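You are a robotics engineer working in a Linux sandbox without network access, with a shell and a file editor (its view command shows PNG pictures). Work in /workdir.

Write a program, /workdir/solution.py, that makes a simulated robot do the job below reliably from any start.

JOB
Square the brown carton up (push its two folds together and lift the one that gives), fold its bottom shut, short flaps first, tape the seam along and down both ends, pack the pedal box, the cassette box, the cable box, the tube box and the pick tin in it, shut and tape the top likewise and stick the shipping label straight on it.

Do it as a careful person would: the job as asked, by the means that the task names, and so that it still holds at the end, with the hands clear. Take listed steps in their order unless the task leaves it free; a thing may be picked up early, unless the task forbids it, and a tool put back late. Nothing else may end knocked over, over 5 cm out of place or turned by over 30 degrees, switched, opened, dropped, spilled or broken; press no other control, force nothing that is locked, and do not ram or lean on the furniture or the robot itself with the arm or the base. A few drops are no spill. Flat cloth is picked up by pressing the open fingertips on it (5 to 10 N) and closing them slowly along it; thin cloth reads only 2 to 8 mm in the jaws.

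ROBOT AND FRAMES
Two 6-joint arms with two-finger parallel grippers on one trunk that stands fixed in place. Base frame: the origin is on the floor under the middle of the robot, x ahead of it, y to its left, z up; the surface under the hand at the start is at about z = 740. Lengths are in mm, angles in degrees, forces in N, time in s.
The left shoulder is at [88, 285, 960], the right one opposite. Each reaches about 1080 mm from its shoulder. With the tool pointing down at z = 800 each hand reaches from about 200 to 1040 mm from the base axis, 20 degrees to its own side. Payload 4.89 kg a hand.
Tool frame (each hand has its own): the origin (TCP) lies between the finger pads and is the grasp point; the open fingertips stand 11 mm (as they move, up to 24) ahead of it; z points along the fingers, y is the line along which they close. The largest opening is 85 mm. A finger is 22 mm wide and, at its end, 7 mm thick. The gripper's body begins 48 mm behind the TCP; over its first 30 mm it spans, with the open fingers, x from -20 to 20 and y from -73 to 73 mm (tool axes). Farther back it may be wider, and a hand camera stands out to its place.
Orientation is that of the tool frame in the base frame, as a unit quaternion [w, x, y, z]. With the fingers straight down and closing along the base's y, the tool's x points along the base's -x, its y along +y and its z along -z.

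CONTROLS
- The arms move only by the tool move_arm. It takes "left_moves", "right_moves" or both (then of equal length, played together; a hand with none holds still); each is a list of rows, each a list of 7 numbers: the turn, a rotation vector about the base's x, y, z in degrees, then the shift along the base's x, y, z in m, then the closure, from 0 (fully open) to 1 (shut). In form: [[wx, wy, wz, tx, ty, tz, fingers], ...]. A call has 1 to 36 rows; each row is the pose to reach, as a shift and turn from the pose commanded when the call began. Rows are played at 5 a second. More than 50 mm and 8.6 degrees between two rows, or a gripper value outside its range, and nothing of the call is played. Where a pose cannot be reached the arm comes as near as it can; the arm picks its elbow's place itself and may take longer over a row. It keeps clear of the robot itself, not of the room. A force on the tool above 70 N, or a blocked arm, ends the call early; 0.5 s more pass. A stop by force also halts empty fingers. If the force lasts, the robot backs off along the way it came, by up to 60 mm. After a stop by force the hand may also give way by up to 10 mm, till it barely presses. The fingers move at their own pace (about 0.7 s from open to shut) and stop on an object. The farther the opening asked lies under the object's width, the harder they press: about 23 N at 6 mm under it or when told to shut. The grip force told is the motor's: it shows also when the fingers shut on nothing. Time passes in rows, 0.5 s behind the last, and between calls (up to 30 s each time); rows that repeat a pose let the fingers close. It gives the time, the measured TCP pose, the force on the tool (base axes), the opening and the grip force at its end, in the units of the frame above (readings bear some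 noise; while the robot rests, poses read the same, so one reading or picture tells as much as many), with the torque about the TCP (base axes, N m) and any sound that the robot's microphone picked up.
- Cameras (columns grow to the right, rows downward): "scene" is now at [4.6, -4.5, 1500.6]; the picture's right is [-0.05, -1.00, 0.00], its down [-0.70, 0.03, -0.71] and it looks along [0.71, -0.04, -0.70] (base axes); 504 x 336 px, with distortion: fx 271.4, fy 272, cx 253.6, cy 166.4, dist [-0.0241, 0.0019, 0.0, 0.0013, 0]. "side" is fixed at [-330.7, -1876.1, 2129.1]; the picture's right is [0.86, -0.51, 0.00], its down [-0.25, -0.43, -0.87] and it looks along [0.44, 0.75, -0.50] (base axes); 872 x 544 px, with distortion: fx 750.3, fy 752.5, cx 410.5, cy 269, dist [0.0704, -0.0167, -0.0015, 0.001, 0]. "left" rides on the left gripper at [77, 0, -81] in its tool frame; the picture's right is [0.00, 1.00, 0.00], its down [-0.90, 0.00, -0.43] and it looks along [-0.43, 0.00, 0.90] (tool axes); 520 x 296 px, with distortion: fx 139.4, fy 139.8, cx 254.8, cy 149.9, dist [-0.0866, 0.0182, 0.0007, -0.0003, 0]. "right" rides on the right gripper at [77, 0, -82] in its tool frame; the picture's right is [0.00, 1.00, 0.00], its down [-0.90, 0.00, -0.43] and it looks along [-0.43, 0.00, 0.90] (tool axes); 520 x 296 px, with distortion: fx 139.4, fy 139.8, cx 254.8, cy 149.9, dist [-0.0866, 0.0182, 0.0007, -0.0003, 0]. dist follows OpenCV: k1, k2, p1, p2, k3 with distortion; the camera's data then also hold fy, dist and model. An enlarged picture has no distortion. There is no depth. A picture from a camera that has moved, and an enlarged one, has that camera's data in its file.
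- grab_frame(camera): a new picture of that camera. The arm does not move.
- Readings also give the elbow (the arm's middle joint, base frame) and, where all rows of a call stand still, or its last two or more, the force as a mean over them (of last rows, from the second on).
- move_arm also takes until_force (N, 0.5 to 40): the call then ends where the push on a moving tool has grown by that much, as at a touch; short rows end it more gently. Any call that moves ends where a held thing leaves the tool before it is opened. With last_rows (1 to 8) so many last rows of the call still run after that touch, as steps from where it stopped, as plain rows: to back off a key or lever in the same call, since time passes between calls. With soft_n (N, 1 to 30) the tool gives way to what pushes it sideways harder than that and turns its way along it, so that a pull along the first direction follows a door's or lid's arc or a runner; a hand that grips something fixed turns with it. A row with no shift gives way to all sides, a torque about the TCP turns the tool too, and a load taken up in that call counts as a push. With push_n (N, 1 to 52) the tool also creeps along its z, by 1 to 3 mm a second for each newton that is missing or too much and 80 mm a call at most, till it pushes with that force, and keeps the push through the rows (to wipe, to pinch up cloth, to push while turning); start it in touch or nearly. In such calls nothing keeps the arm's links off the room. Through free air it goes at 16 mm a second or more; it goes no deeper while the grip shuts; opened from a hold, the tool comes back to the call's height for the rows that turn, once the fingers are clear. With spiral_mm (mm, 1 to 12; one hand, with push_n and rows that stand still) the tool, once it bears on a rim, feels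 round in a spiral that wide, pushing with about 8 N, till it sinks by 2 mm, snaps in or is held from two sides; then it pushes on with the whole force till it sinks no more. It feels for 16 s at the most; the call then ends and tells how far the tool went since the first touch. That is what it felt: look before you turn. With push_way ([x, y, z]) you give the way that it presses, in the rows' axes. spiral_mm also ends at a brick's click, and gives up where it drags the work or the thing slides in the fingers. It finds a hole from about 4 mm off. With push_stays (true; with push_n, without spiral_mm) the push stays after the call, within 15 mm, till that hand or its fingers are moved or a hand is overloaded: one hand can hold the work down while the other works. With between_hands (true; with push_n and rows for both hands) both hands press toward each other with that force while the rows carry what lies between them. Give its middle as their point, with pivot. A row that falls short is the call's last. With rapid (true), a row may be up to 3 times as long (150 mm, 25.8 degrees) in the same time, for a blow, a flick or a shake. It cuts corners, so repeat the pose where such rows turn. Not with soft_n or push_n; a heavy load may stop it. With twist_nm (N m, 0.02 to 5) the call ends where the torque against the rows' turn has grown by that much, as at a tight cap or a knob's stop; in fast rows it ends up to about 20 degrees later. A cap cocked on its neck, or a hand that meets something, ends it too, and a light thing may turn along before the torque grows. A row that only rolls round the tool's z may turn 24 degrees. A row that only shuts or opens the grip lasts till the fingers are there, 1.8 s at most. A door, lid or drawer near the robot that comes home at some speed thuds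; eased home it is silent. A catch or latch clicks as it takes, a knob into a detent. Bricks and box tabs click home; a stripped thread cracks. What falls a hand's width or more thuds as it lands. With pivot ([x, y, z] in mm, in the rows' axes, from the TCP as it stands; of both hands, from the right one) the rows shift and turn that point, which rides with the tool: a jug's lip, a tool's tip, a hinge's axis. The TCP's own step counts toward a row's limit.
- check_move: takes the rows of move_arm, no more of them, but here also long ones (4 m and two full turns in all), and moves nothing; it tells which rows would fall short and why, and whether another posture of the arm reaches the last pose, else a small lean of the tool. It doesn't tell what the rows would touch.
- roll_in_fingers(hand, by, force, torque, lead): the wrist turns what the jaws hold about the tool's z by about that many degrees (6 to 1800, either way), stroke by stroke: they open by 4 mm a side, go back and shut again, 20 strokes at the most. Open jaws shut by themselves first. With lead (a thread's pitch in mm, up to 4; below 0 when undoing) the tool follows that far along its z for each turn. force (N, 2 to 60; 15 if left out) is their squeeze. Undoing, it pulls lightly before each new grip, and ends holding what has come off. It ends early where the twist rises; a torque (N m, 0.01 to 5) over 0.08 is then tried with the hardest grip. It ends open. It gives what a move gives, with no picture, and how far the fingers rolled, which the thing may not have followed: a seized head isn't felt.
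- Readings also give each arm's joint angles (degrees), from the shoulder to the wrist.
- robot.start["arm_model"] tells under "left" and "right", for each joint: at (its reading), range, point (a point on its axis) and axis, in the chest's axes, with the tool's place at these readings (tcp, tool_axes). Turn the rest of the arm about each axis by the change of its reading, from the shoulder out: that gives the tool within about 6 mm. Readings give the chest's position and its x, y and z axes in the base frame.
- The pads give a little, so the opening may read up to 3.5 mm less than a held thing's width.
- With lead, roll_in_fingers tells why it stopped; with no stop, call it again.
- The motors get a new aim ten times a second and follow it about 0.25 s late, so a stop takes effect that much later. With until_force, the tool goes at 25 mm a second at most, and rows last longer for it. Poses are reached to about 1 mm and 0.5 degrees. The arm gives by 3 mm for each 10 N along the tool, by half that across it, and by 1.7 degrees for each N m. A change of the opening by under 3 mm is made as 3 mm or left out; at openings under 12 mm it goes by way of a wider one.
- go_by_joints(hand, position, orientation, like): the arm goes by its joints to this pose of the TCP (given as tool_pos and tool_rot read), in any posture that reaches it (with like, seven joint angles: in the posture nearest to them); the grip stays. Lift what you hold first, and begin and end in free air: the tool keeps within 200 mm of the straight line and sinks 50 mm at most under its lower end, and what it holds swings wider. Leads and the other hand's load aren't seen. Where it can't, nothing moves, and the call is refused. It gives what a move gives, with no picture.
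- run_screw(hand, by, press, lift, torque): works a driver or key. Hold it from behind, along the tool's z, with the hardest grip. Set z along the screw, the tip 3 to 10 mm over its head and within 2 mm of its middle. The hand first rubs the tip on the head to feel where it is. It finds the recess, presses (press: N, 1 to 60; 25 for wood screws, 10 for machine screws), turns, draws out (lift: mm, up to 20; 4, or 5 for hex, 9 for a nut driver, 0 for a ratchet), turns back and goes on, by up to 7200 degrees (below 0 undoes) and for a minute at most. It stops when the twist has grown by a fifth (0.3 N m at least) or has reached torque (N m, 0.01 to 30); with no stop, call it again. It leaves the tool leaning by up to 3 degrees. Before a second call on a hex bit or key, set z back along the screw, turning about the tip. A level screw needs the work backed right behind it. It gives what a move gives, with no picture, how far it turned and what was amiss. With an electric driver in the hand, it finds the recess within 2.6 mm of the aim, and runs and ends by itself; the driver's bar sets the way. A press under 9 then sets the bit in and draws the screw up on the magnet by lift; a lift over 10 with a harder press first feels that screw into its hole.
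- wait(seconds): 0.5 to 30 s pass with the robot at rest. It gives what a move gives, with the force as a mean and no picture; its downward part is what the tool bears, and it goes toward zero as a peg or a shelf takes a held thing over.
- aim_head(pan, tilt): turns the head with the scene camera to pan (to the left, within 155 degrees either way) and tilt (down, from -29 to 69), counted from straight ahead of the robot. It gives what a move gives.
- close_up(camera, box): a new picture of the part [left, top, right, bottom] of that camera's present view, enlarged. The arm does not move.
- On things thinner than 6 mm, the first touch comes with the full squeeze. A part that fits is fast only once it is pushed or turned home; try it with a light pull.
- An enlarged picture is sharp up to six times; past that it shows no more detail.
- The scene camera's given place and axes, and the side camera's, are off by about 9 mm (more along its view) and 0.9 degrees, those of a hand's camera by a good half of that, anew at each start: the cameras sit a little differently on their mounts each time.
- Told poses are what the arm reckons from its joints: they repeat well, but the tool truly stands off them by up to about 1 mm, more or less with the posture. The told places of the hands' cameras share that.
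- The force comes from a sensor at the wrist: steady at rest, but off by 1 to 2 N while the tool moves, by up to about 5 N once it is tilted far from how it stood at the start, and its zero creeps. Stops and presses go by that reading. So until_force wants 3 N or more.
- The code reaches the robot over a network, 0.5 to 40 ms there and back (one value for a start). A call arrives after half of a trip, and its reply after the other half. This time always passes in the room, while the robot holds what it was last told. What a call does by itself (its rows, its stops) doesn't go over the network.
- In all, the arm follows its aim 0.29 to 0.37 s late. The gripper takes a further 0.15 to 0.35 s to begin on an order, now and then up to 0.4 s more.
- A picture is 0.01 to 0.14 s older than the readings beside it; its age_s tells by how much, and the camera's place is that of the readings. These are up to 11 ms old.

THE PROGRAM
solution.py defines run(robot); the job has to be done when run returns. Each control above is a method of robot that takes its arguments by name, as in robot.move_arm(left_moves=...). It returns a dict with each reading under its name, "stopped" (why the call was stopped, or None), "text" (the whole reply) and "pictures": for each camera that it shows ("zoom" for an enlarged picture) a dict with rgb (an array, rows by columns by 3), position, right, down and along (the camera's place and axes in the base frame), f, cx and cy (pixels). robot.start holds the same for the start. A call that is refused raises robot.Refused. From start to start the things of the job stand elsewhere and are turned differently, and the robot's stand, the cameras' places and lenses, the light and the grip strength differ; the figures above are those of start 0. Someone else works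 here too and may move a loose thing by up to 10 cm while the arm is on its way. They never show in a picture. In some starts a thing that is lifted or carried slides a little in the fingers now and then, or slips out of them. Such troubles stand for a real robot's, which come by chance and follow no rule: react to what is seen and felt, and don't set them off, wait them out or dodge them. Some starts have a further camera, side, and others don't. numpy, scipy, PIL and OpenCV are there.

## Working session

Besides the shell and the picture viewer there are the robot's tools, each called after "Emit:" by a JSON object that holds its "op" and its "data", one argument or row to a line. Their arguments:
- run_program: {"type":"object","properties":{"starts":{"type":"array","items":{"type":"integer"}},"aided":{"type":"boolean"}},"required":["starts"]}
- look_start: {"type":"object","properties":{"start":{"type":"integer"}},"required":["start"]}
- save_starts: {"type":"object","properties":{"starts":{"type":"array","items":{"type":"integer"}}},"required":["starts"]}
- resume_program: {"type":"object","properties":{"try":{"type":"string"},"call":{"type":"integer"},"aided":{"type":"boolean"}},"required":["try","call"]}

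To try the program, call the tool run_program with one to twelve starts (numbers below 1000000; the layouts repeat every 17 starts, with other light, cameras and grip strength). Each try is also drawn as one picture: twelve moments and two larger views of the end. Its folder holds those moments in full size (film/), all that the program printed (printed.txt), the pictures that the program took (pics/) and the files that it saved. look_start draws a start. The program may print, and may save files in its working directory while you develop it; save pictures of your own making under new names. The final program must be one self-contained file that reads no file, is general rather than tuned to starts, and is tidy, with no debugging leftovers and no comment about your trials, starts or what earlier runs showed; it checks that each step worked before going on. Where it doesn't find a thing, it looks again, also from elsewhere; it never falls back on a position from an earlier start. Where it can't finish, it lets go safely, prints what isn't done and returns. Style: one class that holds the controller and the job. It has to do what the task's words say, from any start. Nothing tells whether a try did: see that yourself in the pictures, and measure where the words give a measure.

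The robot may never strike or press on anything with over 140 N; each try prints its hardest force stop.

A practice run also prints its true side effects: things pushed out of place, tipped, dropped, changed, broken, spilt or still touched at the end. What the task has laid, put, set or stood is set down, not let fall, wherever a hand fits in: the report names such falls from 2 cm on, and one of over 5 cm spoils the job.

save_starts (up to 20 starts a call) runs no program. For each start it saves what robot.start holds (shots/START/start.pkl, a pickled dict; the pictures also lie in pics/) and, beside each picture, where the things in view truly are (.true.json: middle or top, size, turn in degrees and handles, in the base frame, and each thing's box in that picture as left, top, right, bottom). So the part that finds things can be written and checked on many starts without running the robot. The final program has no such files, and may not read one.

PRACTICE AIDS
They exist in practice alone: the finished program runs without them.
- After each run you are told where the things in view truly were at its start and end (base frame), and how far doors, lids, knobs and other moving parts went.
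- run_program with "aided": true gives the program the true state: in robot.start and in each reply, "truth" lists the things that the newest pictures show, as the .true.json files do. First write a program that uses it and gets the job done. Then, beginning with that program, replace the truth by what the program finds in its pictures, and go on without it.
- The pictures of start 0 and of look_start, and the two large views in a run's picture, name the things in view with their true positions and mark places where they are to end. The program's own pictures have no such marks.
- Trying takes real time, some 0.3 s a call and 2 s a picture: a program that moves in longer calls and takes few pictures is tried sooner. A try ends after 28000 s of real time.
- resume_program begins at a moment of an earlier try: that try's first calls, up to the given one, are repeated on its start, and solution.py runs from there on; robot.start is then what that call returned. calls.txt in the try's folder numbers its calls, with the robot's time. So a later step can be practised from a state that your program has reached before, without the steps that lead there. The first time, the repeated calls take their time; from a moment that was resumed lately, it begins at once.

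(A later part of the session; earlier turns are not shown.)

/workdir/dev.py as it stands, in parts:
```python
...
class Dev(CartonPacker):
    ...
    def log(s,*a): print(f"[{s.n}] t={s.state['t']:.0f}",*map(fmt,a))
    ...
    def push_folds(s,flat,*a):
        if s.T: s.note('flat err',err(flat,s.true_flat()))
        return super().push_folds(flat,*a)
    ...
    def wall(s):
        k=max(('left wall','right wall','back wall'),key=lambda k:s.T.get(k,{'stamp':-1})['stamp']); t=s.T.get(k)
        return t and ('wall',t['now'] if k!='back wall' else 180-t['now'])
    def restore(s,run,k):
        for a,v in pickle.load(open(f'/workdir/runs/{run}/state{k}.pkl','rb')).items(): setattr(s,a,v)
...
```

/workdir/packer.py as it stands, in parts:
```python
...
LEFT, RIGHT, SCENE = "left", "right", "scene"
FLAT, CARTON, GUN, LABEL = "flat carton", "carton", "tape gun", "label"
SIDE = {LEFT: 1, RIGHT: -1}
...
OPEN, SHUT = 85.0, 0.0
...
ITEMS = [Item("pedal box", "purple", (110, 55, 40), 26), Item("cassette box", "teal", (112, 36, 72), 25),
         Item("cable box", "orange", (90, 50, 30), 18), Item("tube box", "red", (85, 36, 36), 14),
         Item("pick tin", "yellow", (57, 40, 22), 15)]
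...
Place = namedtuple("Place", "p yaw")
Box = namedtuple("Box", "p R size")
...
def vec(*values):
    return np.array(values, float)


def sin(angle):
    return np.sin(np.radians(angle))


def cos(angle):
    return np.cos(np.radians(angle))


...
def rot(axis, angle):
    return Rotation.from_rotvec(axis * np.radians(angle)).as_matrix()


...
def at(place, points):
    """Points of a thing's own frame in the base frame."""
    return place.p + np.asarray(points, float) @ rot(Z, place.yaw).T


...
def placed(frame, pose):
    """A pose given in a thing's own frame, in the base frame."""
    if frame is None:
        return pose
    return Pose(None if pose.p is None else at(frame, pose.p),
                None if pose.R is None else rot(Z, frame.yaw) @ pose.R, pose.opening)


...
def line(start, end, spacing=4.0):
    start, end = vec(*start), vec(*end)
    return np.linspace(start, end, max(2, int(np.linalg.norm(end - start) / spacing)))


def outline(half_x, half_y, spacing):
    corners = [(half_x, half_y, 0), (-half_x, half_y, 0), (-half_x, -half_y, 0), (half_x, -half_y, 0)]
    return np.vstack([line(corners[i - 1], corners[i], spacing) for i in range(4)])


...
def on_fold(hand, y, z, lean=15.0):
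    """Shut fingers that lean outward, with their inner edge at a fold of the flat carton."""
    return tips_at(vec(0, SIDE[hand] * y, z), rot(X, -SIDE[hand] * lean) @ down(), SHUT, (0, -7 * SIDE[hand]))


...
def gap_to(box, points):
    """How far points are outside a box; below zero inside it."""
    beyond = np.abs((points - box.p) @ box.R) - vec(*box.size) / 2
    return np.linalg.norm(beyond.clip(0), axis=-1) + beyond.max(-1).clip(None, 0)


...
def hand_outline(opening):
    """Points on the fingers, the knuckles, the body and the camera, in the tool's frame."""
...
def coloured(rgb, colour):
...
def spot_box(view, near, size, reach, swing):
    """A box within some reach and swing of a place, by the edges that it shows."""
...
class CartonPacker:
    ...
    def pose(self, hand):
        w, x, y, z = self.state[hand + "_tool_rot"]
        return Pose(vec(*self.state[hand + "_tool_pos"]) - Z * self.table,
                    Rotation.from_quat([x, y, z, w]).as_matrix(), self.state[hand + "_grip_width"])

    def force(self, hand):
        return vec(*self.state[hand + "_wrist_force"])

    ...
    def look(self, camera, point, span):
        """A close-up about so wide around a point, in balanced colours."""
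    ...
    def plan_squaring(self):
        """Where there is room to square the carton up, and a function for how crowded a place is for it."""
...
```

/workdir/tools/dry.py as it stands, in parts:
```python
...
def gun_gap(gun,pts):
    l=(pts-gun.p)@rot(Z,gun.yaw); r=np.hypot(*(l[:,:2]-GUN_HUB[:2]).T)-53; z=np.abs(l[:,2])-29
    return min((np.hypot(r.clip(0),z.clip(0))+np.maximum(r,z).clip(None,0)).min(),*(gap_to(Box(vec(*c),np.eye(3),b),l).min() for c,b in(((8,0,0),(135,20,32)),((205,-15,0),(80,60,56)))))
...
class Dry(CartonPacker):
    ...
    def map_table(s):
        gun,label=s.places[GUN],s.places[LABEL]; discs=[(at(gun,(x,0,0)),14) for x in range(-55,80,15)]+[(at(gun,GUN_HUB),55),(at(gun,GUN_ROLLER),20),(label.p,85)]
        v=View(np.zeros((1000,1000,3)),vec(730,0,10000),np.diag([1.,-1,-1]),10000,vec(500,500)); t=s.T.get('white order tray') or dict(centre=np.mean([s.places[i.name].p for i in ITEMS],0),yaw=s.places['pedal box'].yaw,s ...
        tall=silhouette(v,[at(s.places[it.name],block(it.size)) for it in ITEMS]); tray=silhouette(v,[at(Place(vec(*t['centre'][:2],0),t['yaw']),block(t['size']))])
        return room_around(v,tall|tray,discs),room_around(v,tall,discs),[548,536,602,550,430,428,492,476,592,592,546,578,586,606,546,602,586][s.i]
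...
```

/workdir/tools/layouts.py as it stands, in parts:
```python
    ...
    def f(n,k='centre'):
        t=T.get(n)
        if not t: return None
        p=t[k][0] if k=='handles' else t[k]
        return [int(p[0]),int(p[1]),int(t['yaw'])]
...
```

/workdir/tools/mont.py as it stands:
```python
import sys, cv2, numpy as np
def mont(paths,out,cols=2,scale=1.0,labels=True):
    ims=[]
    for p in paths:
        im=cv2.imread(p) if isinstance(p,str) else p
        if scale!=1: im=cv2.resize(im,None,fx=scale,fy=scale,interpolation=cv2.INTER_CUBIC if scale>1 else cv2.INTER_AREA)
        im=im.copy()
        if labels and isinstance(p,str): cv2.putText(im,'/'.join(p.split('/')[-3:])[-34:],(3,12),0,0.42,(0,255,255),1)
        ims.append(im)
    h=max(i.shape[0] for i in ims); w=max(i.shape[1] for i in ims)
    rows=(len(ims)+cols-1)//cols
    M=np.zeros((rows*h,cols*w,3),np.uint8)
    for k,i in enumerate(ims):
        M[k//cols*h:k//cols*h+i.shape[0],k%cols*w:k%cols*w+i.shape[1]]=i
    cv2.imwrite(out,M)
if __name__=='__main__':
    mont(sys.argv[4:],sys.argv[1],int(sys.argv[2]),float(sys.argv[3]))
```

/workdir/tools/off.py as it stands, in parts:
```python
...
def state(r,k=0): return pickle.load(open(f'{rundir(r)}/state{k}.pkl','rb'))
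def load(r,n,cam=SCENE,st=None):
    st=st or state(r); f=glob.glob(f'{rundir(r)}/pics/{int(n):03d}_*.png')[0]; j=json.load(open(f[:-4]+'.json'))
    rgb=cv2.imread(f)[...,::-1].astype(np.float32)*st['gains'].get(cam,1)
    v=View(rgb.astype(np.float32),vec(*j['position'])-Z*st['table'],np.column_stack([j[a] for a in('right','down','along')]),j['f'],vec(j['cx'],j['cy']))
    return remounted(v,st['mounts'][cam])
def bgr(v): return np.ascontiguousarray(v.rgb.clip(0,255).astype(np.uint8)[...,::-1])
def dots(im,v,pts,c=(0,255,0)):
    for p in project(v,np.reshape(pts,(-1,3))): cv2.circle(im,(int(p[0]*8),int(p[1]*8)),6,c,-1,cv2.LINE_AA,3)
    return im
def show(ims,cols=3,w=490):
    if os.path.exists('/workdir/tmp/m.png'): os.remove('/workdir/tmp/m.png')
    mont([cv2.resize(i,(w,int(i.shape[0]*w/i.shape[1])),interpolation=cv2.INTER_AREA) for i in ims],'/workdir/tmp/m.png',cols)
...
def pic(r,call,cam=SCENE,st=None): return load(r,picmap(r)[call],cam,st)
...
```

View /workdir/tmp/m.png

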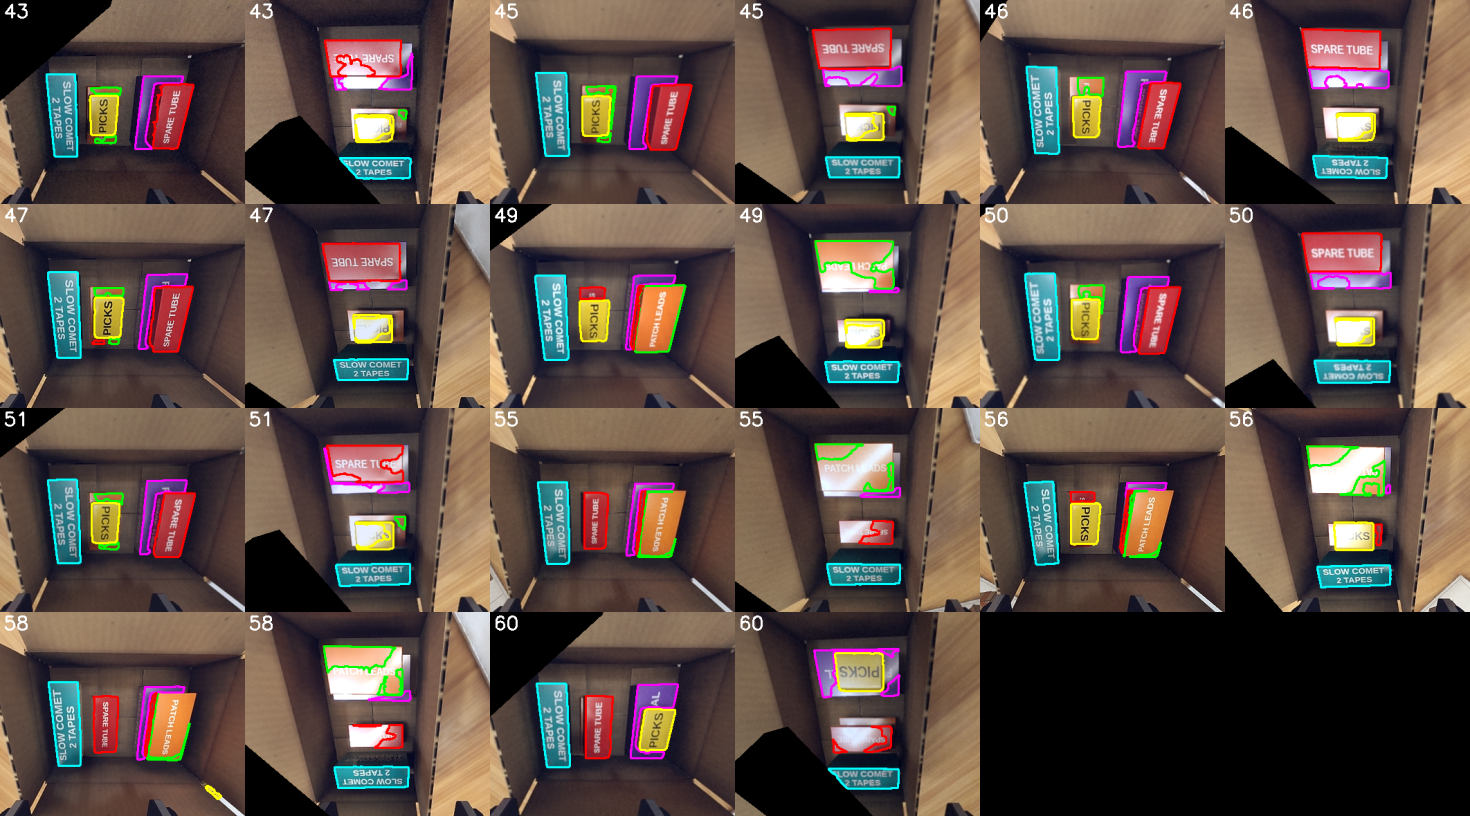

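```bash
cd /workdir && cat > tmp/conf.py <<'EOF'
import sys,re,time; sys.path.insert(0,'/workdir/tools')
from off import *
S=[s for s in pickle.load(open('/workdir/tmp/inspset.pkl','rb')) if not s['run'].startswith('069') and s['off']<25]
A={'pedal box':(6,60,26),'cassette box':(6,-79,42),'cable box':(6,-18,21),'tube box':(6,61,64),'pick tin':(6,-20,47)}
B={**A,'cable box':(6,62,61),'tube box':(6,-18,24),'pick tin':(6,-18,53)}
C={**A,'tube box':(6,-20,54),'pick tin':(6,62,57)}
# inspections right after each stow
seq={'072_start43':(A,[251,278,305,332,359]),'072_start45':(A,[284,311,338,401,428]),'072_start46':(A,[281,308,335,362,389]),'072_start47':(A,[272,299,326,353,380]),'072_start49':(B,[260,287,360,387,414]),'072_start50':(A,[258,285,312,339,366]),
'092_start51':(A,[291,318,345,372,399]),'092_start55':(B,[278,305,332,359]),'092_start56':(B,[294,321,394,421,448]),'092_start58':(B,[293,320,347,374]),'092_start60':(C,[246,273,300,327,354])}
D={(s['run'],s['n']):[v._replace(rgb=v.rgb.astype(np.float32)) for v in s['views']] for s in S}
cases=[]
for r,(E,ns) in seq.items():
    for k,n in enumerate(ns):
        it=ITEMS[k]; box=Box(vec(*E[it.name]),np.eye(3),it.size)
        cases.append((r,n,it,box,True,D[r,n]))
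        if k: cases.append((r,ns[k-1],it,box,False,D[r,ns[k-1]]))
if __name__=='__main__':
  for r,n,it,box,pos,V in sorted(cases,key=lambda c:(not c[4],c[2].name)):
    F=[spot_box(v,Place(box.p,0),box.size,12,6) for v in V]
    P=np.array([(*f.place.p[:2],f.place.yaw) for f in F])
    print('+' if pos else '-',r[-2:],it.name[:4],np.array([f.fit for f in F])*100,np.median(P,0),'spread',np.ptp(P,axis=0))
EOF
python3 tmp/conf.py
```

```text
+ 43 cabl [100. 100. 100.] [ 13.2 -25.1  -0.2] spread [2.8 1.2 0.6]
+ 45 cabl [100. 100. 100.] [ 11.2 -20.   -0.6] spread [1.9 2.  0.7]
+ 46 cabl [100. 100. 100.] [  4.2 -24.5   0.3] spread [0.5 1.5 0.2]
+ 47 cabl [100. 100. 100.] [ 12.6 -25.   -0.1] spread [0.8 1.1 2.2]
+ 49 cabl [100. 100. 100.] [ 4.8 58.9  0.2] spread [0.6 0.8 1.4]
+ 50 cabl [100. 100. 100.] [  5.1 -21.5  -0.1] spread [0.2 1.2 0.5]
+ 51 cabl [100. 100. 100.] [ 10.4 -25.5  -1.1] spread [2.  0.4 0.5]
+ 55 cabl [100. 100. 100.] [ 5.8 64.4  0.1] spread [1.1 1.  0.9]
+ 56 cabl [100. 100. 100.] [ 4.8 63.  -2.1] spread [1.  1.2 0.3]
+ 58 cabl [100. 100. 100.] [ 5.  62.6 -0.4] spread [1.4 0.9 1. ]
+ 60 cabl [100. 100. 100.] [ 11.6 -20.2   0.2] spread [2.1 1.8 0.7]
+ 43 cass [100.  100.   93.3] [  6.  -83.5  -0.2] spread [1.4 0.8 0.9]
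+ 45 cass [100. 100. 100.] [  5.1 -83.1  -0.4] spread [0.6 0.5 0.7]
+ 46 cass [100. 100. 100.] [  6.1 -83.1   0.1] spread [0.9 0.5 0.7]
+ 47 cass [100. 100. 100.] [  5.8 -82.2  -0.2] spread [0.8 0.4 0.2]
+ 49 cass [100. 100. 100.] [  4.5 -84.    0.1] spread [0.6 0.6 0.8]
+ 50 cass [100. 100. 100.] [  3.6 -82.6  -0.4] spread [0.8 0.2 1.2]
+ 51 cass [100. 100. 100.] [  3.  -83.4  -0.1] spread [0.4 0.9 0.4]
+ 55 cass [100. 100. 100.] [  5.6 -81.   -0.2] spread [0.4 0.4 0.5]
+ 56 cass [100. 100. 100.] [  6.4 -82.8   1.4] spread [0.4 0.4 0.4]
+ 58 cass [100. 100. 100.] [  2.  -78.5   0.2] spread [0.8 0.6 0.9]
+ 60 cass [100.   96.7  90. ] [  4.5 -81.    0.1] spread [1.5 0.6 1.4]
+ 43 peda [100. 100. 100.] [ 7.  57.2 -0.4] spread [1.4 0.9 0.9]
+ 45 peda [100. 100. 100.] [ 9.  60.  -0.5] spread [0.8 0.2 1. ]
+ 46 peda [100. 100. 100.] [ 5.8 56.9  1.9] spread [1.5 0.6 0.8]
+ 47 peda [100. 100. 100.] [ 3.5 61.   0.3] spread [0.5 1.1 1.2]
+ 49 peda [100. 100. 100.] [ 3.4 56.8 -0.1] spread [1.  0.2 1.4]
+ 50 peda [100. 100. 100.] [ 4.2 58.  -0.4] spread [1.4 1.  0.9]
+ 51 peda [100. 100. 100.] [ 5.2 58.2  0.8] spread [0.9 0.2 1. ]
+ 55 peda [100. 100. 100.] [ 4.9 57.6 -0.5] spread [0.8 1.2 0.4]
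+ 56 peda [100. 100. 100.] [ 3.5 63.8 -0.1] spread [0.8 0.6 0.7]
+ 58 peda [100. 100. 100.] [ 6.2 57.5 -0.3] spread [1.4 0.8 0.6]
+ 60 peda [100. 100. 100.] [ 5.2 56.5  0.7] spread [0.6 0.5 0.6]
+ 43 pick [100. 100. 100.] [  5.5 -26.4   2.2] spread [1.2 0.9 2.9]
+ 45 pick [100. 100. 100.] [  7.  -23.5   0.2] spread [1.6 1.9 1.2]
+ 46 pick [100. 100. 100.] [  8.6 -23.1   1.6] spread [1.8 3.9 5.9]
+ 47 pick [100. 100. 100.] [  5.1 -20.5   1.2] spread [1.  1.8 3.5]
+ 49 pick [100. 100. 100.] [  7.8 -27.4   1.1] spread [2.8 0.6 2.5]
+ 50 pick [100. 100. 100.] [  7.5 -22.8   1.5] spread [2.1 1.5 3.6]
+ 51 pick [100. 100. 100.] [  6.8 -24.4   1.4] spread [2.  1.1 2.9]
+ 56 pick [100. 100. 100.] [  3.2 -21.6  -1.1] spread [2.8 1.8 1.2]
+ 60 pick [100. 100. 100.] [ 7.6 63.  -1.1] spread [0.9 0.6 0.7]
+ 43 tube [100. 100. 100.] [ 3.2 63.8  0.2] spread [0.9 2.6 0.3]
+ 45 tube [100. 100. 100.] [ 5.4 73.   0.6] spread [1.  0.6 1.2]
+ 46 tube [100. 100. 100.] [ 1.9 73.8 -0.2] spread [0.8 0.4 0.9]
+ 47 tube [100. 100. 100.] [ 4.5 61.2  0.9] spread [0.5 2.  1.3]
+ 49 tube [100. 100. 100.] [  6.  -28.6  -0.1] spread [2.2 1.  2.8]
+ 50 tube [100. 100. 100.] [ 5.6 69.2  0.6] spread [0.5 0.2 1.2]
+ 51 tube [100. 100. 100.] [ 5.6 65.2  0.1] spread [0.8 0.5 0.4]
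+ 55 tube [100. 100.  95.] [  6.8 -25.5   0.1] spread [1.9 3.2 1.9]
+ 56 tube [100. 100. 100.] [  2.2 -24.9  -1.1] spread [2.2 1.2 2. ]
+ 58 tube [100. 100. 100.] [  6.5 -24.    0.6] spread [2.8 1.4 1.5]
+ 60 tube [100. 100. 100.] [  4.9 -22.   -0.6] spread [1.2 1.8 1.5]
- 43 cabl [79.2 95.8 95.2] [-11.   -0.5   0.6] spread [7.2 8.6 0.8]
- 45 cabl [66.7 87.5 47.6] [-3.1  0.8 -2. ] spread [11.4 32.5  1.1]
- 46 cabl [71.4 95.2 87.5] [ 2.  -1.8  0.8] spread [6.5 5.2 4.2]
- 47 cabl [71.4 81.  61.9] [  2.5 -29.2   0.6] spread [ 8.8 36.6  3.7]
- 49 cabl [100.   94.4  95.2] [-5.6 54.5  0.1] spread [11.  13.9  1. ]
- 50 cabl [100.   42.9  54.2] [ -0.6 -25.9   0.2] spread [10.4 23.5  1.8]
- 51 cabl [87.5 91.7 66.7] [-4.5 -3.5  1.1] spread [ 9.8 30.1  5.6]
- 55 cabl [100. 100. 100.] [-4.  54.5 -0.6] spread [10.4 13.4  0.3]
- 56 cabl [100. 100. 100.] [-1.5 58.4 -0.4] spread [10.1 13.1  0.7]
- 58 cabl [100.   94.4 100. ] [-3.5 56.  -0.8] spread [11.5 15.   1.1]
- 60 cabl [61.1 58.3 47.6] [-12.2 -25.5   0.8] spread [11.9 30.6  1.2]
- 43 cass [53.3 60.  56.7] [ -1.1 -83.2   0.1] spread [15.4 15.2  1.2]
- 45 cass [40.  53.3 46.7] [  6.2 -81.2   1.4] spread [ 5.6 18.2  3.1]
- 46 cass [63.3 76.7 83.3] [  8.8 -58.    1. ] spread [24.1 24.8  6.9]
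- 47 cass [46.7 60.  43.3] [  7.1 -79.4   1.4] spread [17.9 20.6  4.8]
- 49 cass [63.3 60.  80. ] [  7.5 -78.6   0.2] spread [ 4.9 26.8  1.6]
- 50 cass [46.7 60.  76.7] [  6.8 -79.1   1.5] spread [ 4.5 24.8  0.8]
- 51 cass [56.7 56.7 53.3] [  5.  -87.    0.8] spread [19.8 16.1  2.4]
- 55 cass [46.7 46.7 50. ] [  9.6 -81.4  -0.8] spread [ 2.9 11.9  8. ]
- 56 cass [50.  60.  63.3] [  4.6 -82.2  -0.3] spread [ 6.9 15.5  3.9]
- 58 cass [56.7 53.3 46.7] [  6.1 -81.4  -0.1] spread [ 7.8 12.2  8.1]
- 60 cass [60.  70.  83.3] [ -2.2 -60.9   0.5] spread [13.9 20.2  0.9]
- 43 pick [ 88.9  72.2 100. ] [ -5.2 -20.   -0.1] spread [8.5 8.4 6. ]
- 45 pick [85.7 83.3 94.4] [ -6.6 -15.    1.1] spread [ 7.6 10.1  5.3]
- 46 pick [85.7 66.7 83.3] [  7.9 -14.    3.8] spread [ 9.4 14.1  4.4]
- 47 pick [ 94.4  77.8 100. ] [ -7.2 -17.2   0.8] spread [9.2 8.6 2.7]
- 49 pick [66.7 88.9 83.3] [ -9.5 -25.8  -0.9] spread [30.2  8.1  5.8]
- 50 pick [78.6 72.2 83.3] [ 15.2 -16.2   1.2] spread [ 6.2 10.9  4.9]
- 51 pick [88.9 77.8 94.4] [ -8.1 -16.4   1.5] spread [8.8 9.9 1.7]
- 56 pick [83.3 77.8 83.3] [ 10.1 -22.4  -1.2] spread [10.5  8.8  3.7]
- 60 pick [66.7 78.6 94.4] [19.9 54.8  3.6] spread [19.6 12.1  5.1]
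- 43 tube [87.5 88.9 95. ] [-3.9 48.8  0.2] spread [14.   6.2  1.9]
- 45 tube [75.  79.2 79.2] [-3.6 52.   0. ] spread [23.6 17.4  1.7]
- 46 tube [91.7 83.3 91.7] [-5.  49.   1.4] spread [23.  18.5  1. ]
- 47 tube [79.2 83.3 80. ] [-5.  49.1 -0.7] spread [21.2  8.   1.4]
- 49 tube [70.8 58.3 35. ] [-7.  -9.  -1.3] spread [15.1 20.6  2.3]
- 50 tube [85.  75.  83.3] [-4.2 55.1  1.1] spread [23.9 18.6  1.4]
- 51 tube [79.2 88.9 85. ] [-5.  51.1  0.3] spread [14.5  4.8  3.2]
- 55 tube [ 91.7 100.   50. ] [  1.5 -11.    2.9] spread [ 8.2 35.   4.8]
- 56 tube [79.2 66.7 65. ] [ -2.4 -32.4  -0.5] spread [19.5 39.6  6.4]
- 58 tube [91.7 87.5 62.5] [ -4.  -11.9  -2.1] spread [ 6.1 27.1  6.3]
- 60 tube [79.2 79.2 95. ] [  9.2 -11.2   0.9] spread [11.  16.9  1.8]
```

```bash
cd /workdir && cat runs/092_start56/printed.txt | cut -c1-200 | head; awk -F'[][]' '$2>=322 && $2<=380' runs/092_start56/notes.txt | cut -c1-140; sed -n 322,348p runs/092_start56/calls.txt | tr '\n' ';'; echo; cat runs/092_start58/printed.txt | cut -c1-200 | head -8;  awk -F'[][]' '$2>=55 && $2<=135' runs/092_start58/notes.txt | cut -c1-140; sed -n 70,84p runs/092_start58/calls.txt | tr '\n' ';'; ls runs/092_start58/film
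```

```text
[64] t=43 MISS flat carton (638,-65,11.9) 0.38
[89] STOP stopped in row 3 (right hand): the held thing left the tool; the commanded pose is now the measured one
[238] STOP stopped in row 6 (left hand): the held thing left the tool; the commanded pose is now the measured one
[238] t=389 SLIP (pedal box) ([718.  399.9 239.1]) since 1.70
Trying again: the pedal box slipped out of the fingers.
Trying again: the fingers do not get round the cable box.
[562] t=909 ALL DONE
[324] t=510 glance carton (705,-15,49.1) 0.89
[325] t=510 glance cable box (534,382,-76.6) 0.93
[327] t=513 glance cable box (535,383,-78.2) 0.92
[336] t=527 glance carton (705,-15,49.2) 0.91
[346] t=536 inspect cassette box [  7.2 -80.6  42.6] (112 36 72) [0.  0.  2.2]
[346] t=536 inspect pedal box [ 6.4 62.7 26.9] (110 55 40) [  -0.    -0.  -179.6]
[355] t=547 inspect pedal box [ 6.5 62.8 27.6] (110 55 40) [0.  0.  0.7]
[355] t=547 inspect pick tin [123.4 289.   18.2] (57 40 22) [  0.    0.  144.6]
[364] t=557 inspect pick tin [127.2 292.6  15.9] (57 40 22) [  0.    0.  143.9]
[364] t=557 inspect cable box [208.2 334.1  16.7] (90 50 30) [ 0.   0.  56.9]
[364] t=557 inspect tube box [229.7 194.7  20.7] (85 36 36) [  0.    0.  -42.6]
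[373] t=567 inspect pick tin [127.  292.4  15.8] (57 40 22) [  0.    0.  143.5]
[373] t=567 inspect cable box [208.1 334.   16.8] (90 50 30) [ 0.   0.  57.1]
[373] t=567 inspect tube box [229.3 194.5  21.1] (36 85 36) [ 0.   0.  47.2]
[379] t=586 glance carton (709,-16,50.1) 0.87
322 505.9 s move_arm;323 509.8 s move_arm;324 509.8 s close_up;325 509.9 s close_up;326 513.4 s move_arm;327 513.4 s close_up;328 514.5 s move_arm;329 516.3 s move_arm;330 518.1 s move_arm;331 519.0 s move_arm;332 520.2 s move_arm;333 522.2 s move_arm;334 523.2 s move_arm;335 526.7 s move_arm;336 526.7 s close_up;337 526.8 s close_up;338 530.5 s move_arm;339 530.5 s grab_frame;340 530.5 s close_up;341 532.8 s move_arm;342 532.9 s grab_frame;343 532.9 s close_up;344 536.1 s move_arm;345 536.2 s grab_frame;346 536.2 s close_up;347 541.4 s move_arm;348 541.4 s grab_frame;
[80] STOP stopped in row 21 (right hand): the force on the tool passed its limit at 94 N (the readings are from after the stop); the commanded pose is now the m
Trying again: stopped in row 21 (right hand): the force on the tool passed its limit at 94 N (the readings are from after the stop); the commanded pose is now the measured one.
[95] t=85 MISS flat carton (681,23,171.1) 0.05
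Trying again: the tube box does not lie well in the carton.
Trying again: the tube box is nowhere to be seen.
Trying again: the tube box is nowhere to be seen.
Trying again: the tube box is nowhere to be seen.
[732] t=1003 FAILED 5 
[56] t=39 DONE 0 look the table over real 49 (wall 2.0)
[58] t=39 glance tape gun (576,-327,-2.3) 0.90
[59] t=39 glance label (784,-490,-1.2) 0.98
[61] t=39 glance tape gun (577,-327,-2.3) 0.90
[62] t=39 glance label (784,-490,-1.5) 0.97
[64] t=39 glance flat carton (689,-62,1.6) 0.94
[66] t=44 glance flat carton (690,-59,0.8) 0.46
[75] t=56 glance flat carton (667,-53,-10.5) 0.85
[77] t=60 glance flat carton (666,-53,-9.7) 0.77
[77] t=60 flat err (-1.9,1.0,0.5)
[87] t=81 glance tape gun (576,-327,-2.4) 0.90
[88] t=81 glance label (784,-490,-1.5) 0.98
[90] t=81 glance tape gun (576,-328,-2.4) 0.90
[91] t=81 glance label (784,-490,-1.5) 0.98
[93] t=81 glance flat carton (671,-52,-10.0) 0.93
[95] t=85 glance flat carton (681,23,171.1) 0.05
[103] t=100 glance flat carton (705,-52,19.3) 0.91
[105] t=104 glance flat carton (705,-51,19.5) 0.72
[105] t=104 flat err (-2.9,-0.3,1.3)
[130] t=158 glance carton (704,-24,49.6) 0.74
[130] t=158 DONE 1 square the carton up real 185 (wall 89.4)
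[131] t=158 glance carton (704,-24,49.7) 0.71
[133] t=166 glance carton (704,-24,49.6) 0.70
70 48.4 s move_arm;71 49.5 s move_arm;72 51.2 s move_arm;73 52.3 s move_arm;74 56.4 s move_arm;75 56.4 s close_up;76 60.1 s move_arm;77 60.1 s close_up;78 61.6 s move_arm;79 63.0 s move_arm;80 67.8 s move_arm;81 70.1 s move_arm;82 71.2 s move_arm;83 73.9 s move_arm;84 75.8 s move_arm;00_0s.png
01_32s.png
02_62s.png
03_100s.png
04_152s.png
05_230s.png
06_335s.png
07_469s.png
08_646s.png
09_761s.png
10_890s.png
11_1003s.png
```

```bash
cd /workdir && cat > solution.py <<'EOF'
import sys; sys.path.insert(0,'/workdir')
from dev import *
class D(Dev):
    def send(s,paths,guard):
        n=len(paths.get(LEFT,[]))
        if n>15:
            s.log('rows',n)
            for a,b in ((0,8),(8,12),(12,15),(15,17),(17,19),(19,21),(21,23),(23,n)):
                st=super().send({h:p[a:b] for h,p in paths.items()},guard)
                s.log(b,s.force(LEFT),s.force(RIGHT),s.pose(LEFT).p,s.pose(RIGHT).p,vec(*s.state['right_elbow']),s.wall())
                v=s.look(SCENE,vec(666,-100,60),700); cv2.imwrite(f'tr_{b:02d}.png',v.rgb[...,::-1].clip(0,255))
                if st: return st
            return None
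        return super().send(paths,guard)
def run(robot):
    s=D(robot); s.restore('092_start58',0)
    s.aim={h:s.pose(h)._replace(opening=SHUT) for h in SIDE}
    try: s.push_folds(Place(vec(666,-53,0),-9.7),0)
    except RuntimeError as e: print(e)
EOF
```

```text
(no output)
```

Emit:
{"op": "resume_program", "data": {
  "try": "092_start58",
  "call": 77,
  "aided": true
}}

```text
start 58: the program ran to its end; ended at 69 s after 10 calls; force stops 0; side effects: wj carton right is still touched; wj carton back is still touched; wj carton left is still touched; picture: runs/093_start58/film.png
truly, at the start (base frame, mm): pedal box middle [796.0, 305.0, 764.0], turned -90.0 degrees; brown carton inside top [644.0, 12.0, 818.0], turned -89.0 degrees; cassette box middle [706.0, 309.0, 780.0], turned -95.0 degrees; cable box middle [612.0, 323.0, 759.0], turned -89.0 degrees; tube box middle [761.0, 194.0, 762.0], turned -5.0 degrees; pick tin middle [621.0, 208.0, 755.0], turned 1.0 degrees; shipping label middle [786.0, -491.0, 815.0], turned -91.0 degrees; red tape gun middle [668.0, -316.0, 769.0], turned -2.0 degrees; brown carton back bottom flap middle [602.0, -139.0, 751.0], turned to 0.0 degrees (shut 90.0, open 0.0); brown carton back wall middle [691.0, -137.0, 751.0], turned to 178.0 degrees (shut 90.0, open 0.0); white order tray middle [699.0, 269.0, 746.0], turned -93.0 degrees; brown carton back top flap middle [780.0, -135.0, 751.0], turned to 0.0 degrees (shut 90.0, open 0.0); label feeder middle [789.0, -491.0, 777.0], turned -91.0 degrees; brown carton front bottom flap middle [599.0, 11.0, 742.0], turned to 0.0 degrees (shut 90.0, open 0.0); brown carton left bottom flap middle [603.0, 46.0, 748.0], turned to 0.0 degrees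 (shut 90.0, open 0.0); brown carton left wall middle [687.0, 48.0, 748.0], turned to 2.0 degrees (shut 90.0, open 0.0)
truly, at the end (base frame, mm): pedal box middle [806.0, 282.0, 764.0], turned -94.0 degrees; brown carton inside top [643.0, 63.0, 852.0], turned -100.0 degrees; cassette box middle [716.0, 294.0, 780.0], turned -99.0 degrees; cable box middle [624.0, 316.0, 759.0], turned -93.0 degrees; tube box middle [761.0, 175.0, 762.0], turned -10.0 degrees; pick tin middle [623.0, 200.0, 755.0], turned -4.0 degrees; shipping label middle [786.0, -491.0, 815.0], turned -91.0 degrees; brown carton left wall middle [689.0, 63.0, 774.0], turned to 2.1 degrees (shut 90.0, open 0.0); brown carton right wall middle [653.0, -141.0, 849.0], turned to 2.0 degrees (shut 90.0, open 0.0); brown carton left top flap middle [772.0, 48.0, 774.0], turned to 0.0 degrees (shut 90.0, open 0.0); brown carton left bottom flap middle [605.0, 77.0, 774.0], turned to 0.2 degrees (shut 90.0, open 0.0); brown carton front top flap middle [770.0, 13.0, 780.0], turned to 0.1 degrees (shut 90.0, open 0.0); brown carton front bottom flap middle [595.0, 43.0, 780.0], turned to -0.1 degrees (shut 90.0, open 0.0); brown carton right bottom flap middle [569.0, -127.0, 849.0], turned to 0.0 degrees (shut 90.0, open 0.0); brown carton right top flap middle [737.0, -156.0, 849.0], turned to -0.0 degrees (shut 90.0, open 0.0); brown carton back wall middle [659.0, -107.0, 842.0], turned to 178.0 degrees (shut 90.0, open 0.0)
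truly, parts that move: brown carton back bottom flap turns from 90 (shut) to 0 (open) degrees: 0 at the start, 0 to 0 on the way, 0 at the end; brown carton back wall turns from 90 (shut) to 0 (open) degrees: 178 at the start, 175.8 to 178 on the way, 178 at the end; brown carton back top flap turns from 90 (shut) to 0 (open) degrees: 0 at the start, 0 to 0 on the way, 0 at the end; brown carton front bottom flap turns from 90 (shut) to 0 (open) degrees: 0 at the start, -0.1 to 0.1 on the way, -0.1 at the end; brown carton left bottom flap turns from 90 (shut) to 0 (open) degrees: 0 at the start, 0 to 0.4 on the way, 0.2 at the end; brown carton left wall turns from 90 (shut) to 0 (open) degrees: 2 at the start, 2 to 4.2 on the way, 2.1 at the end; brown carton left top flap turns from 90 (shut) to 0 (open) degrees: 0 at the start, 0 to 0 on the way, 0 at the end; brown carton front top flap turns from 90 (shut) to 0 (open) degrees: 0 at the start, 0 to 0.1 on the way, 0.1 at the end
[2] t=63 rows 21
[3] t=65 8 [-0.8  9.7 15.6] [ 0.9 -3.9  0.3] [698.8 134.   31.7] [ 634.6 -236.8   88.8] [ 249.1 -417.  1341. ] (wall 4.2)
[ WARN:0@61.645] global loadsave.cpp:1063 imwrite_ Unsupported depth image for selected encoder is fallbacked to CV_8U.
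[6] t=67 12 [ 1.6 16.4 16.4] [-1.5 -9.5  2.1] [698.7 128.1  32.5] [ 634.8 -232.6  118.3] [ 230.1 -419.9 1350. ] (wall 2.1)
[8] t=68 15 [ 4.4 25.5 21.8] [ -2.9 -19.7   6. ] [698.3 120.6  35.6] [ 636.1 -227.3  143.1] [ 216.9 -430.9 1355. ] (wall 2.1)
a pose is out of reach
```

```bash
cd /workdir && python3 -c "
import sys; sys.path.insert(0,'tools')
from off import *
r='092_start58'
ims=[]
for c in (63,92):
    v=pic(r,c); im=bgr(v); m=coloured(v.rgb,'white'); im[m]=(0,255,0); dots(im,v,at(Place(vec(666,-53,5),-9.7),outline(126,184,8)),(0,0,255)); ims.append(im)
ims.append(bgr(pic(r,77)))
ims+=[cv2.imread(f) for f in sorted(glob.glob('runs/093_start58/tr_*.png'))]
show(ims,3,490)
"
```

```text
(no output)
```

View /workdir/tmp/m.png

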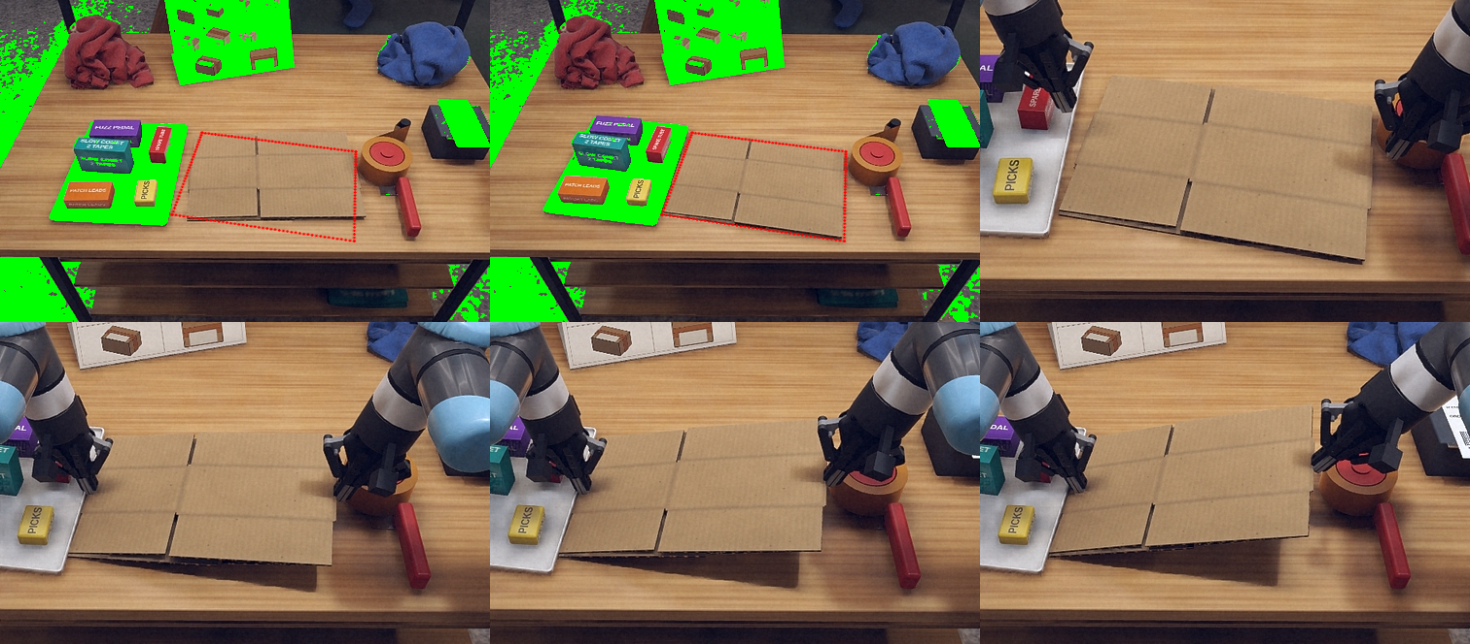

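```bash
cd /workdir
cat tools/dry.py; cat tools/layouts.py | head -40
```

```text
import sys,io,contextlib,traceback; sys.path[:0]=['/workdir','/workdir/tools']
import kin, packer
from packer import *
from layouts import truth
np.set_printoptions(precision=0,suppress=True,linewidth=200)
packer.spot_box=lambda v,n,*a: Found(n,1); packer.tape_cover=lambda *a:1; packer.hub_offset=lambda *a: np.zeros(4); packer.spot_block=lambda *a: Found(Place(vec(0,0,0),140),1); packer.coloured=lambda *a: np.ones((30,30),bool)
packer.spot_in_space=lambda *a: None
import warnings; warnings.simplefilter('ignore')
def gun_gap(gun,pts):
    l=(pts-gun.p)@rot(Z,gun.yaw); r=np.hypot(*(l[:,:2]-GUN_HUB[:2]).T)-53; z=np.abs(l[:,2])-29
    return min((np.hypot(r.clip(0),z.clip(0))+np.maximum(r,z).clip(None,0)).min(),*(gap_to(Box(vec(*c),np.eye(3),b),l).min() for c,b in(((8,0,0),(135,20,32)),((205,-15,0),(80,60,56)))))
class Fk(kin.Fake):
    stage=''; Refused=KeyError
    def __init__(s): s.bad={}; super().__init__()
    def reply(s):
        r=super().reply(); r['text']='heard: snap'; return r
    def flag(s,k,v):
        k=(s.stage,k); s.bad[k]=min(s.bad.get(k,999),round(v))
    def trace(s,h,rows):
        p0,R0=s.pose[h]; q=s.q[h].copy(); out=[]; A=kin.ARM[h]
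        for r in rows:
            p=p0+vec(*r[3:6])*1000; R=turned(r[:3])@R0; q,e,m=A.follow([(p,R)],q)[0]; q[2]=max(q[2],3); out.append((q.copy(),e,m))
            if p[2]<1160: s.room(h,p-Z*740,R,85*(1-r[6]))
        return out,(p,R)
    def room(s,h,p,R,op):
        d=s.d; pts=p+hand_outline(round(op/5)*5)@R.T; gaps={}
        if not(h==RIGHT and s.fn&{'turn_gun','take_gun','run_tape','put_back','return_gun'}): gaps['gun']=gun_gap(d.places[GUN],pts)
        if 'take_label' not in s.fn: L=d.places[LABEL]; gaps['feeder']=gap_to(Box(L.p-Z*37,rot(Z,L.yaw),(165,120,76)),pts).min()
        for it in ITEMS:
            if it.name not in d.boxes and it.name!=d.now and 'lift_item' not in s.fn: P=d.places[it.name]; gaps[it.name]=gap_to(Box(P.p,rot(Z,P.yaw),it.size),pts).min()
        if h==RIGHT and RIGHT in d.loads and s.fn&{'take_gun','return_gun'} and 'lower_load' not in s.fn:
            g=gun_grip(); hull=np.vstack([block(*GUN_HANDLE),GUN_PLATE,*(c+ring(r)+Z*z for z in(-27,27) for c,r in((GUN_ROLL,53),(GUN_ROLLER,12)))])
            q=p+(hull-g.p)@g.R@R.T; C=d.places[CARTON]; L=d.places[LABEL]; box=Box(C.p+Z*d.height/2,rot(Z,C.yaw),(156,228,d.height))
            gaps.update(g_feeder=gap_to(Box(L.p-Z*37,rot(Z,L.yaw),(165,120,76)),q).min()-20,g_carton=gap_to(box,np.vstack([q,pts])).min()-10)
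        for k,v in gaps.items():
            if v<10: s.flag(h[0]+' '+k,v)
    def move_arm(s,**a):
        tr={}; fn=[f.name for f in traceback.extract_stack() if f.filename.endswith('packer.py') and f.name not in('move','send','go','call','<lambda>','grip','approach','carry')]; s.stage='/'.join(fn[-2:]); s.fn=set(fn)
        for h in SIDE:
            rows=a.get(h+'_moves')
            if not rows: continue
            tr[h],s.pose[h]=s.trace(h,rows); n=len(rows); s.q[h]=tr[h][-1][0]; s.g[h]=max(rows[-1][6],0)
            for q,e,m in tr[h]:
                if e>1: s.flag(h[0]+' reach',-e)
                if m.min()<2.5: s.flag(f'{h[0]} j{m.argmin()+1}',m.min())
                if abs(q[4])<12 or abs(q[4])>168: s.flag(h[0]+' sing',min(abs(q[4]),180-abs(q[4])))
                low=kin.ARM[h].fk(q)[2][3:,2].min()
                if low<822: s.flag(h[0]+' low',low)
        for i in range(0,n,2):
            C=[kin.caps(h,tr[h][i][0] if h in tr else s.q[h]) for h in SIDE]
            big=min(kin.gap(C[0][:3],C[1])[0],kin.gap(C[0],C[1][:3])[0])
            if big<35: s.flag('armgap',big)
            g=kin.gap(*C)[0]
            if g<0: s.flag('gap',g)
        s.t+=n/5+.5; return s.reply()
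    def aim_head(s,**a): return s.reply()
class Dry(CartonPacker):
    now=None
    def __init__(s,i):
        super().__init__(Fk()); T=s.T=truth(i); s.i=i; s.robot.d=s
        for it in ITEMS: t=T.get(it.name) or T['pedal box']; s.places[it.name]=Place(vec(*t['centre'])-Z*740,t['yaw'])
        t=T['brown carton inside']; s.places[FLAT]=Place(vec(*t['top'][:2],0)+rot(Z,t['yaw']+90)@vec(45,-75,0),wrap(t['yaw']+90))
        t=T.get('red tape gun',dict(handles=[[717,-412,769]],yaw=0)); s.places[GUN]=Place(vec(*t['handles'][0])-Z*740,t['yaw'])
        t=T.get('shipping label',dict(centre=[857,-545,815],yaw=-90)); s.places[LABEL]=Place(vec(*t['centre'])-Z*740,wrap(t['yaw']+90,180))
    def find(s,n): s.places[n]=s.places[n]._replace(yaw=wrap(s.places[n].yaw)); return s.places[n]
    def glance(s,n,*a): return None if n==LABEL and s.aim[RIGHT].opening==0 else s.places[n]
    def hold_seam(s,u): pass
    def attempt(s,step,*a,**k): return step(*a)
    def bear(s,*a): return 0
    def survey(s): s.park(LEFT,RIGHT)
    def pick(s,item): s.now=item.name; return super().pick(item)
    def squeeze(s): return 9 if s.hold.gap<114 else 0
    def look(s,*a): return View(np.zeros((30,30,3),np.float32),vec(0,0,700),np.eye(3),100,vec(0,0))
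    def pose(s,h):
        p=super().pose(h); return p._replace(opening=p.opening+8 if h==LEFT else 20)
    def map_table(s):
        gun,label=s.places[GUN],s.places[LABEL]; discs=[(at(gun,(x,0,0)),14) for x in range(-55,80,15)]+[(at(gun,GUN_HUB),55),(at(gun,GUN_ROLLER),20),(label.p,85)]
        v=View(np.zeros((1000,1000,3)),vec(730,0,10000),np.diag([1.,-1,-1]),10000,vec(500,500)); t=s.T.get('white order tray') or dict(centre=np.mean([s.places[i.name].p for i in ITEMS],0),yaw=s.places['pedal box'].yaw,size=[240,300,12])
        tall=silhouette(v,[at(s.places[it.name],block(it.size)) for it in ITEMS]); tray=silhouette(v,[at(Place(vec(*t['centre'][:2],0),t['yaw']),block(t['size']))])
        return room_around(v,tall|tray,discs),room_around(v,tall,discs),[548,536,602,550,430,428,492,476,592,592,546,578,586,606,546,602,586][s.i]
def dry(i):
    o=io.StringIO()
    with contextlib.redirect_stdout(o):
        d=Dry(i)
        try:
            for name,step in d.steps(): step()
        except Exception: print(traceback.format_exc()[-400:])
        print(i,'turn',d.turning_spot[:2],'work',d.work_spot.p[:2],'t',round(d.robot.t),'|','; '.join(f'{k[0]} {k[1]} {v}' for k,v in d.robot.bad.items()))
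    return o.getvalue()
if __name__=='__main__':
    from multiprocessing import Pool
    for o in Pool(2).map(dry,eval(sys.argv[1])): print(o,end='')
import json
def truth(i):
    T={}
    for cam in ('side','right','left','scene'):
        try:
            for t in json.load(open(f'/workdir/shots/{i}/pics/000_{cam}.true.json'))['things']: T[t['name']]=t
        except Exception as e: pass
    return T
if __name__=='__main__':
  for i in range(17):
    T=truth(i)
    def f(n,k='centre'):
        t=T.get(n)
        if not t: return None
        p=t[k][0] if k=='handles' else t[k]
        return [int(p[0]),int(p[1]),int(t['yaw'])]
    print(i,'feeder',f('label feeder'),'label',f('shipping label'),'gun',f('red tape gun','handles'),'tray',f('white order tray'),'carton',f('brown carton inside','top'))
```

```bash
cd /workdir && cat > tmp/sq.py <<'EOF'
import sys; sys.path[:0]=['/workdir','/workdir/tools']
from dry import *
def true_room(d,pts):
    t=d.T.get('white order tray') or dict(centre=np.mean([d.places[i.name].p for i in ITEMS],0),yaw=d.places['pedal box'].yaw,size=[240,300,12])
    return gap_to(Box(vec(*t['centre'][:2],0),rot(Z,t['yaw']),(*t['size'][:2],100)),pts).min()
def one(i):
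    d=Dry(i); g,_=d.plan_squaring(); f=d.places[FLAT]
    L=at(g,line((-11,184,5),(11,184,5))); R=at(g,line((-11,-184,29),(11,-184,29))); rim=at(g,outline(126,184,5))+Z*5
    hl=[placed(g,on_fold(LEFT,194,4))]+[placed(g,on_fold(LEFT,184-74*(1-cos(a)),4+14*(sin(l)-sin(15)),l)) for a,l in((55,21),(65,27),(75,34),(90,40))]
    items=[Box(d.places[it.name].p,rot(Z,d.places[it.name].yaw),it.size) for it in ITEMS]
    pts=lambda p: p.p+hand_outline(0)@p.R.T
    return f'{i:2d} flat {f.p[:2]} {f.yaw:4.0f} goal {g.p[:2]} {g.yaw:3.0f} left-tray {true_room(d,L):3.0f} rim-tray {true_room(d,rim):3.0f} right-gun {gun_gap(d.places[GUN],R):3.0f} rim-gun {gun_gap(d.places[GUN],rim):3.0f} | hand-items {min(gap_to(b,pts(h)).min() for b in items for h in hl):3.0f} hand-gun {gun_gap(d.places[GUN],pts(placed(g,on_fold(RIGHT,194,7)))):3.0f} edge {d.map_table()[2]}'
if __name__=='__main__':
    from multiprocessing import Pool
    print('\n'.join(Pool(2).map(one,range(17))))
EOF
python3 tmp/sq.py
```

```text
 0 flat [759. -18.]   -3 goal [700.   0.]  -5 left-tray  37 rim-tray  21 right-gun  65 rim-gun  14 | hand-items  23 hand-gun  15 edge 548
 1 flat [842.   4.]   42 goal [700.   0.]   0 left-tray  91 rim-tray  89 right-gun  73 rim-gun  51 | hand-items  55 hand-gun  23 edge 536
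 2 flat [782.  20.]   18 goal [710.  40.]   0 left-tray  49 rim-tray  31 right-gun  73 rim-gun  28 | hand-items  31 hand-gun   9 edge 602
 3 flat [774. -31.]   -2 goal [680. -40.]  -5 left-tray  32 rim-tray  25 right-gun  69 rim-gun  22 | hand-items  18 hand-gun  35 edge 550
 4 flat [ 692. -101.]   71 goal [700. -40.]   5 left-tray  45 rim-tray  35 right-gun 110 rim-gun 105 | hand-items  13 hand-gun  27 edge 430
 5 flat [639. -66.]   10 goal [700.   0.]   0 left-tray  50 rim-tray  32 right-gun  96 rim-gun  96 | hand-items  15 hand-gun  14 edge 428
 6 flat [669.  -1.]   19 goal [700.  20.]   0 left-tray  69 rim-tray  63 right-gun  77 rim-gun  77 | hand-items  41 hand-gun   1 edge 492
 7 flat [690. -62.]    1 goal [770. -60.]  10 left-tray  25 rim-tray   7 right-gun  60 rim-gun  -5 | hand-items   3 hand-gun   5 edge 476
 8 flat [828.   9.]   99 goal [700.   0.]   0 left-tray  38 rim-tray   8 right-gun 152 rim-gun 123 | hand-items  24 hand-gun  77 edge 592
 9 flat [773.  99.]   -7 goal [700.  80.]   0 left-tray  99 rim-tray  95 right-gun  76 rim-gun  21 | hand-items  42 hand-gun  11 edge 592
10 flat [744.  42.]   20 goal [700.  30.]  -5 left-tray  45 rim-tray  39 right-gun  63 rim-gun  16 | hand-items  30 hand-gun  23 edge 546
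11 flat [795. -70.]   28 goal [700. -50.]   0 left-tray  38 rim-tray  36 right-gun 114 rim-gun  73 | hand-items   2 hand-gun  59 edge 578
12 flat [790. -13.]   22 goal [700. -10.]  -5 left-tray  37 rim-tray  30 right-gun  70 rim-gun   8 | hand-items  19 hand-gun  25 edge 586
13 flat [ 790. -115.]    0 goal [710. -70.]   0 left-tray  42 rim-tray  40 right-gun 124 rim-gun  78 | hand-items  15 hand-gun  59 edge 606
14 flat [785. 178.]  171 goal [690.  40.] -10 left-tray 180 rim-tray 154 right-gun  66 rim-gun  19 | hand-items 115 hand-gun  32 edge 546
15 flat [792. -10.]   12 goal [700.   0.]   0 left-tray  40 rim-tray  39 right-gun  79 rim-gun  24 | hand-items  23 hand-gun  13 edge 602
16 flat [803. -16.]   36 goal [700.   0.]   0 left-tray  85 rim-tray  47 right-gun 119 rim-gun  73 | hand-items  55 hand-gun  39 edge 586
```

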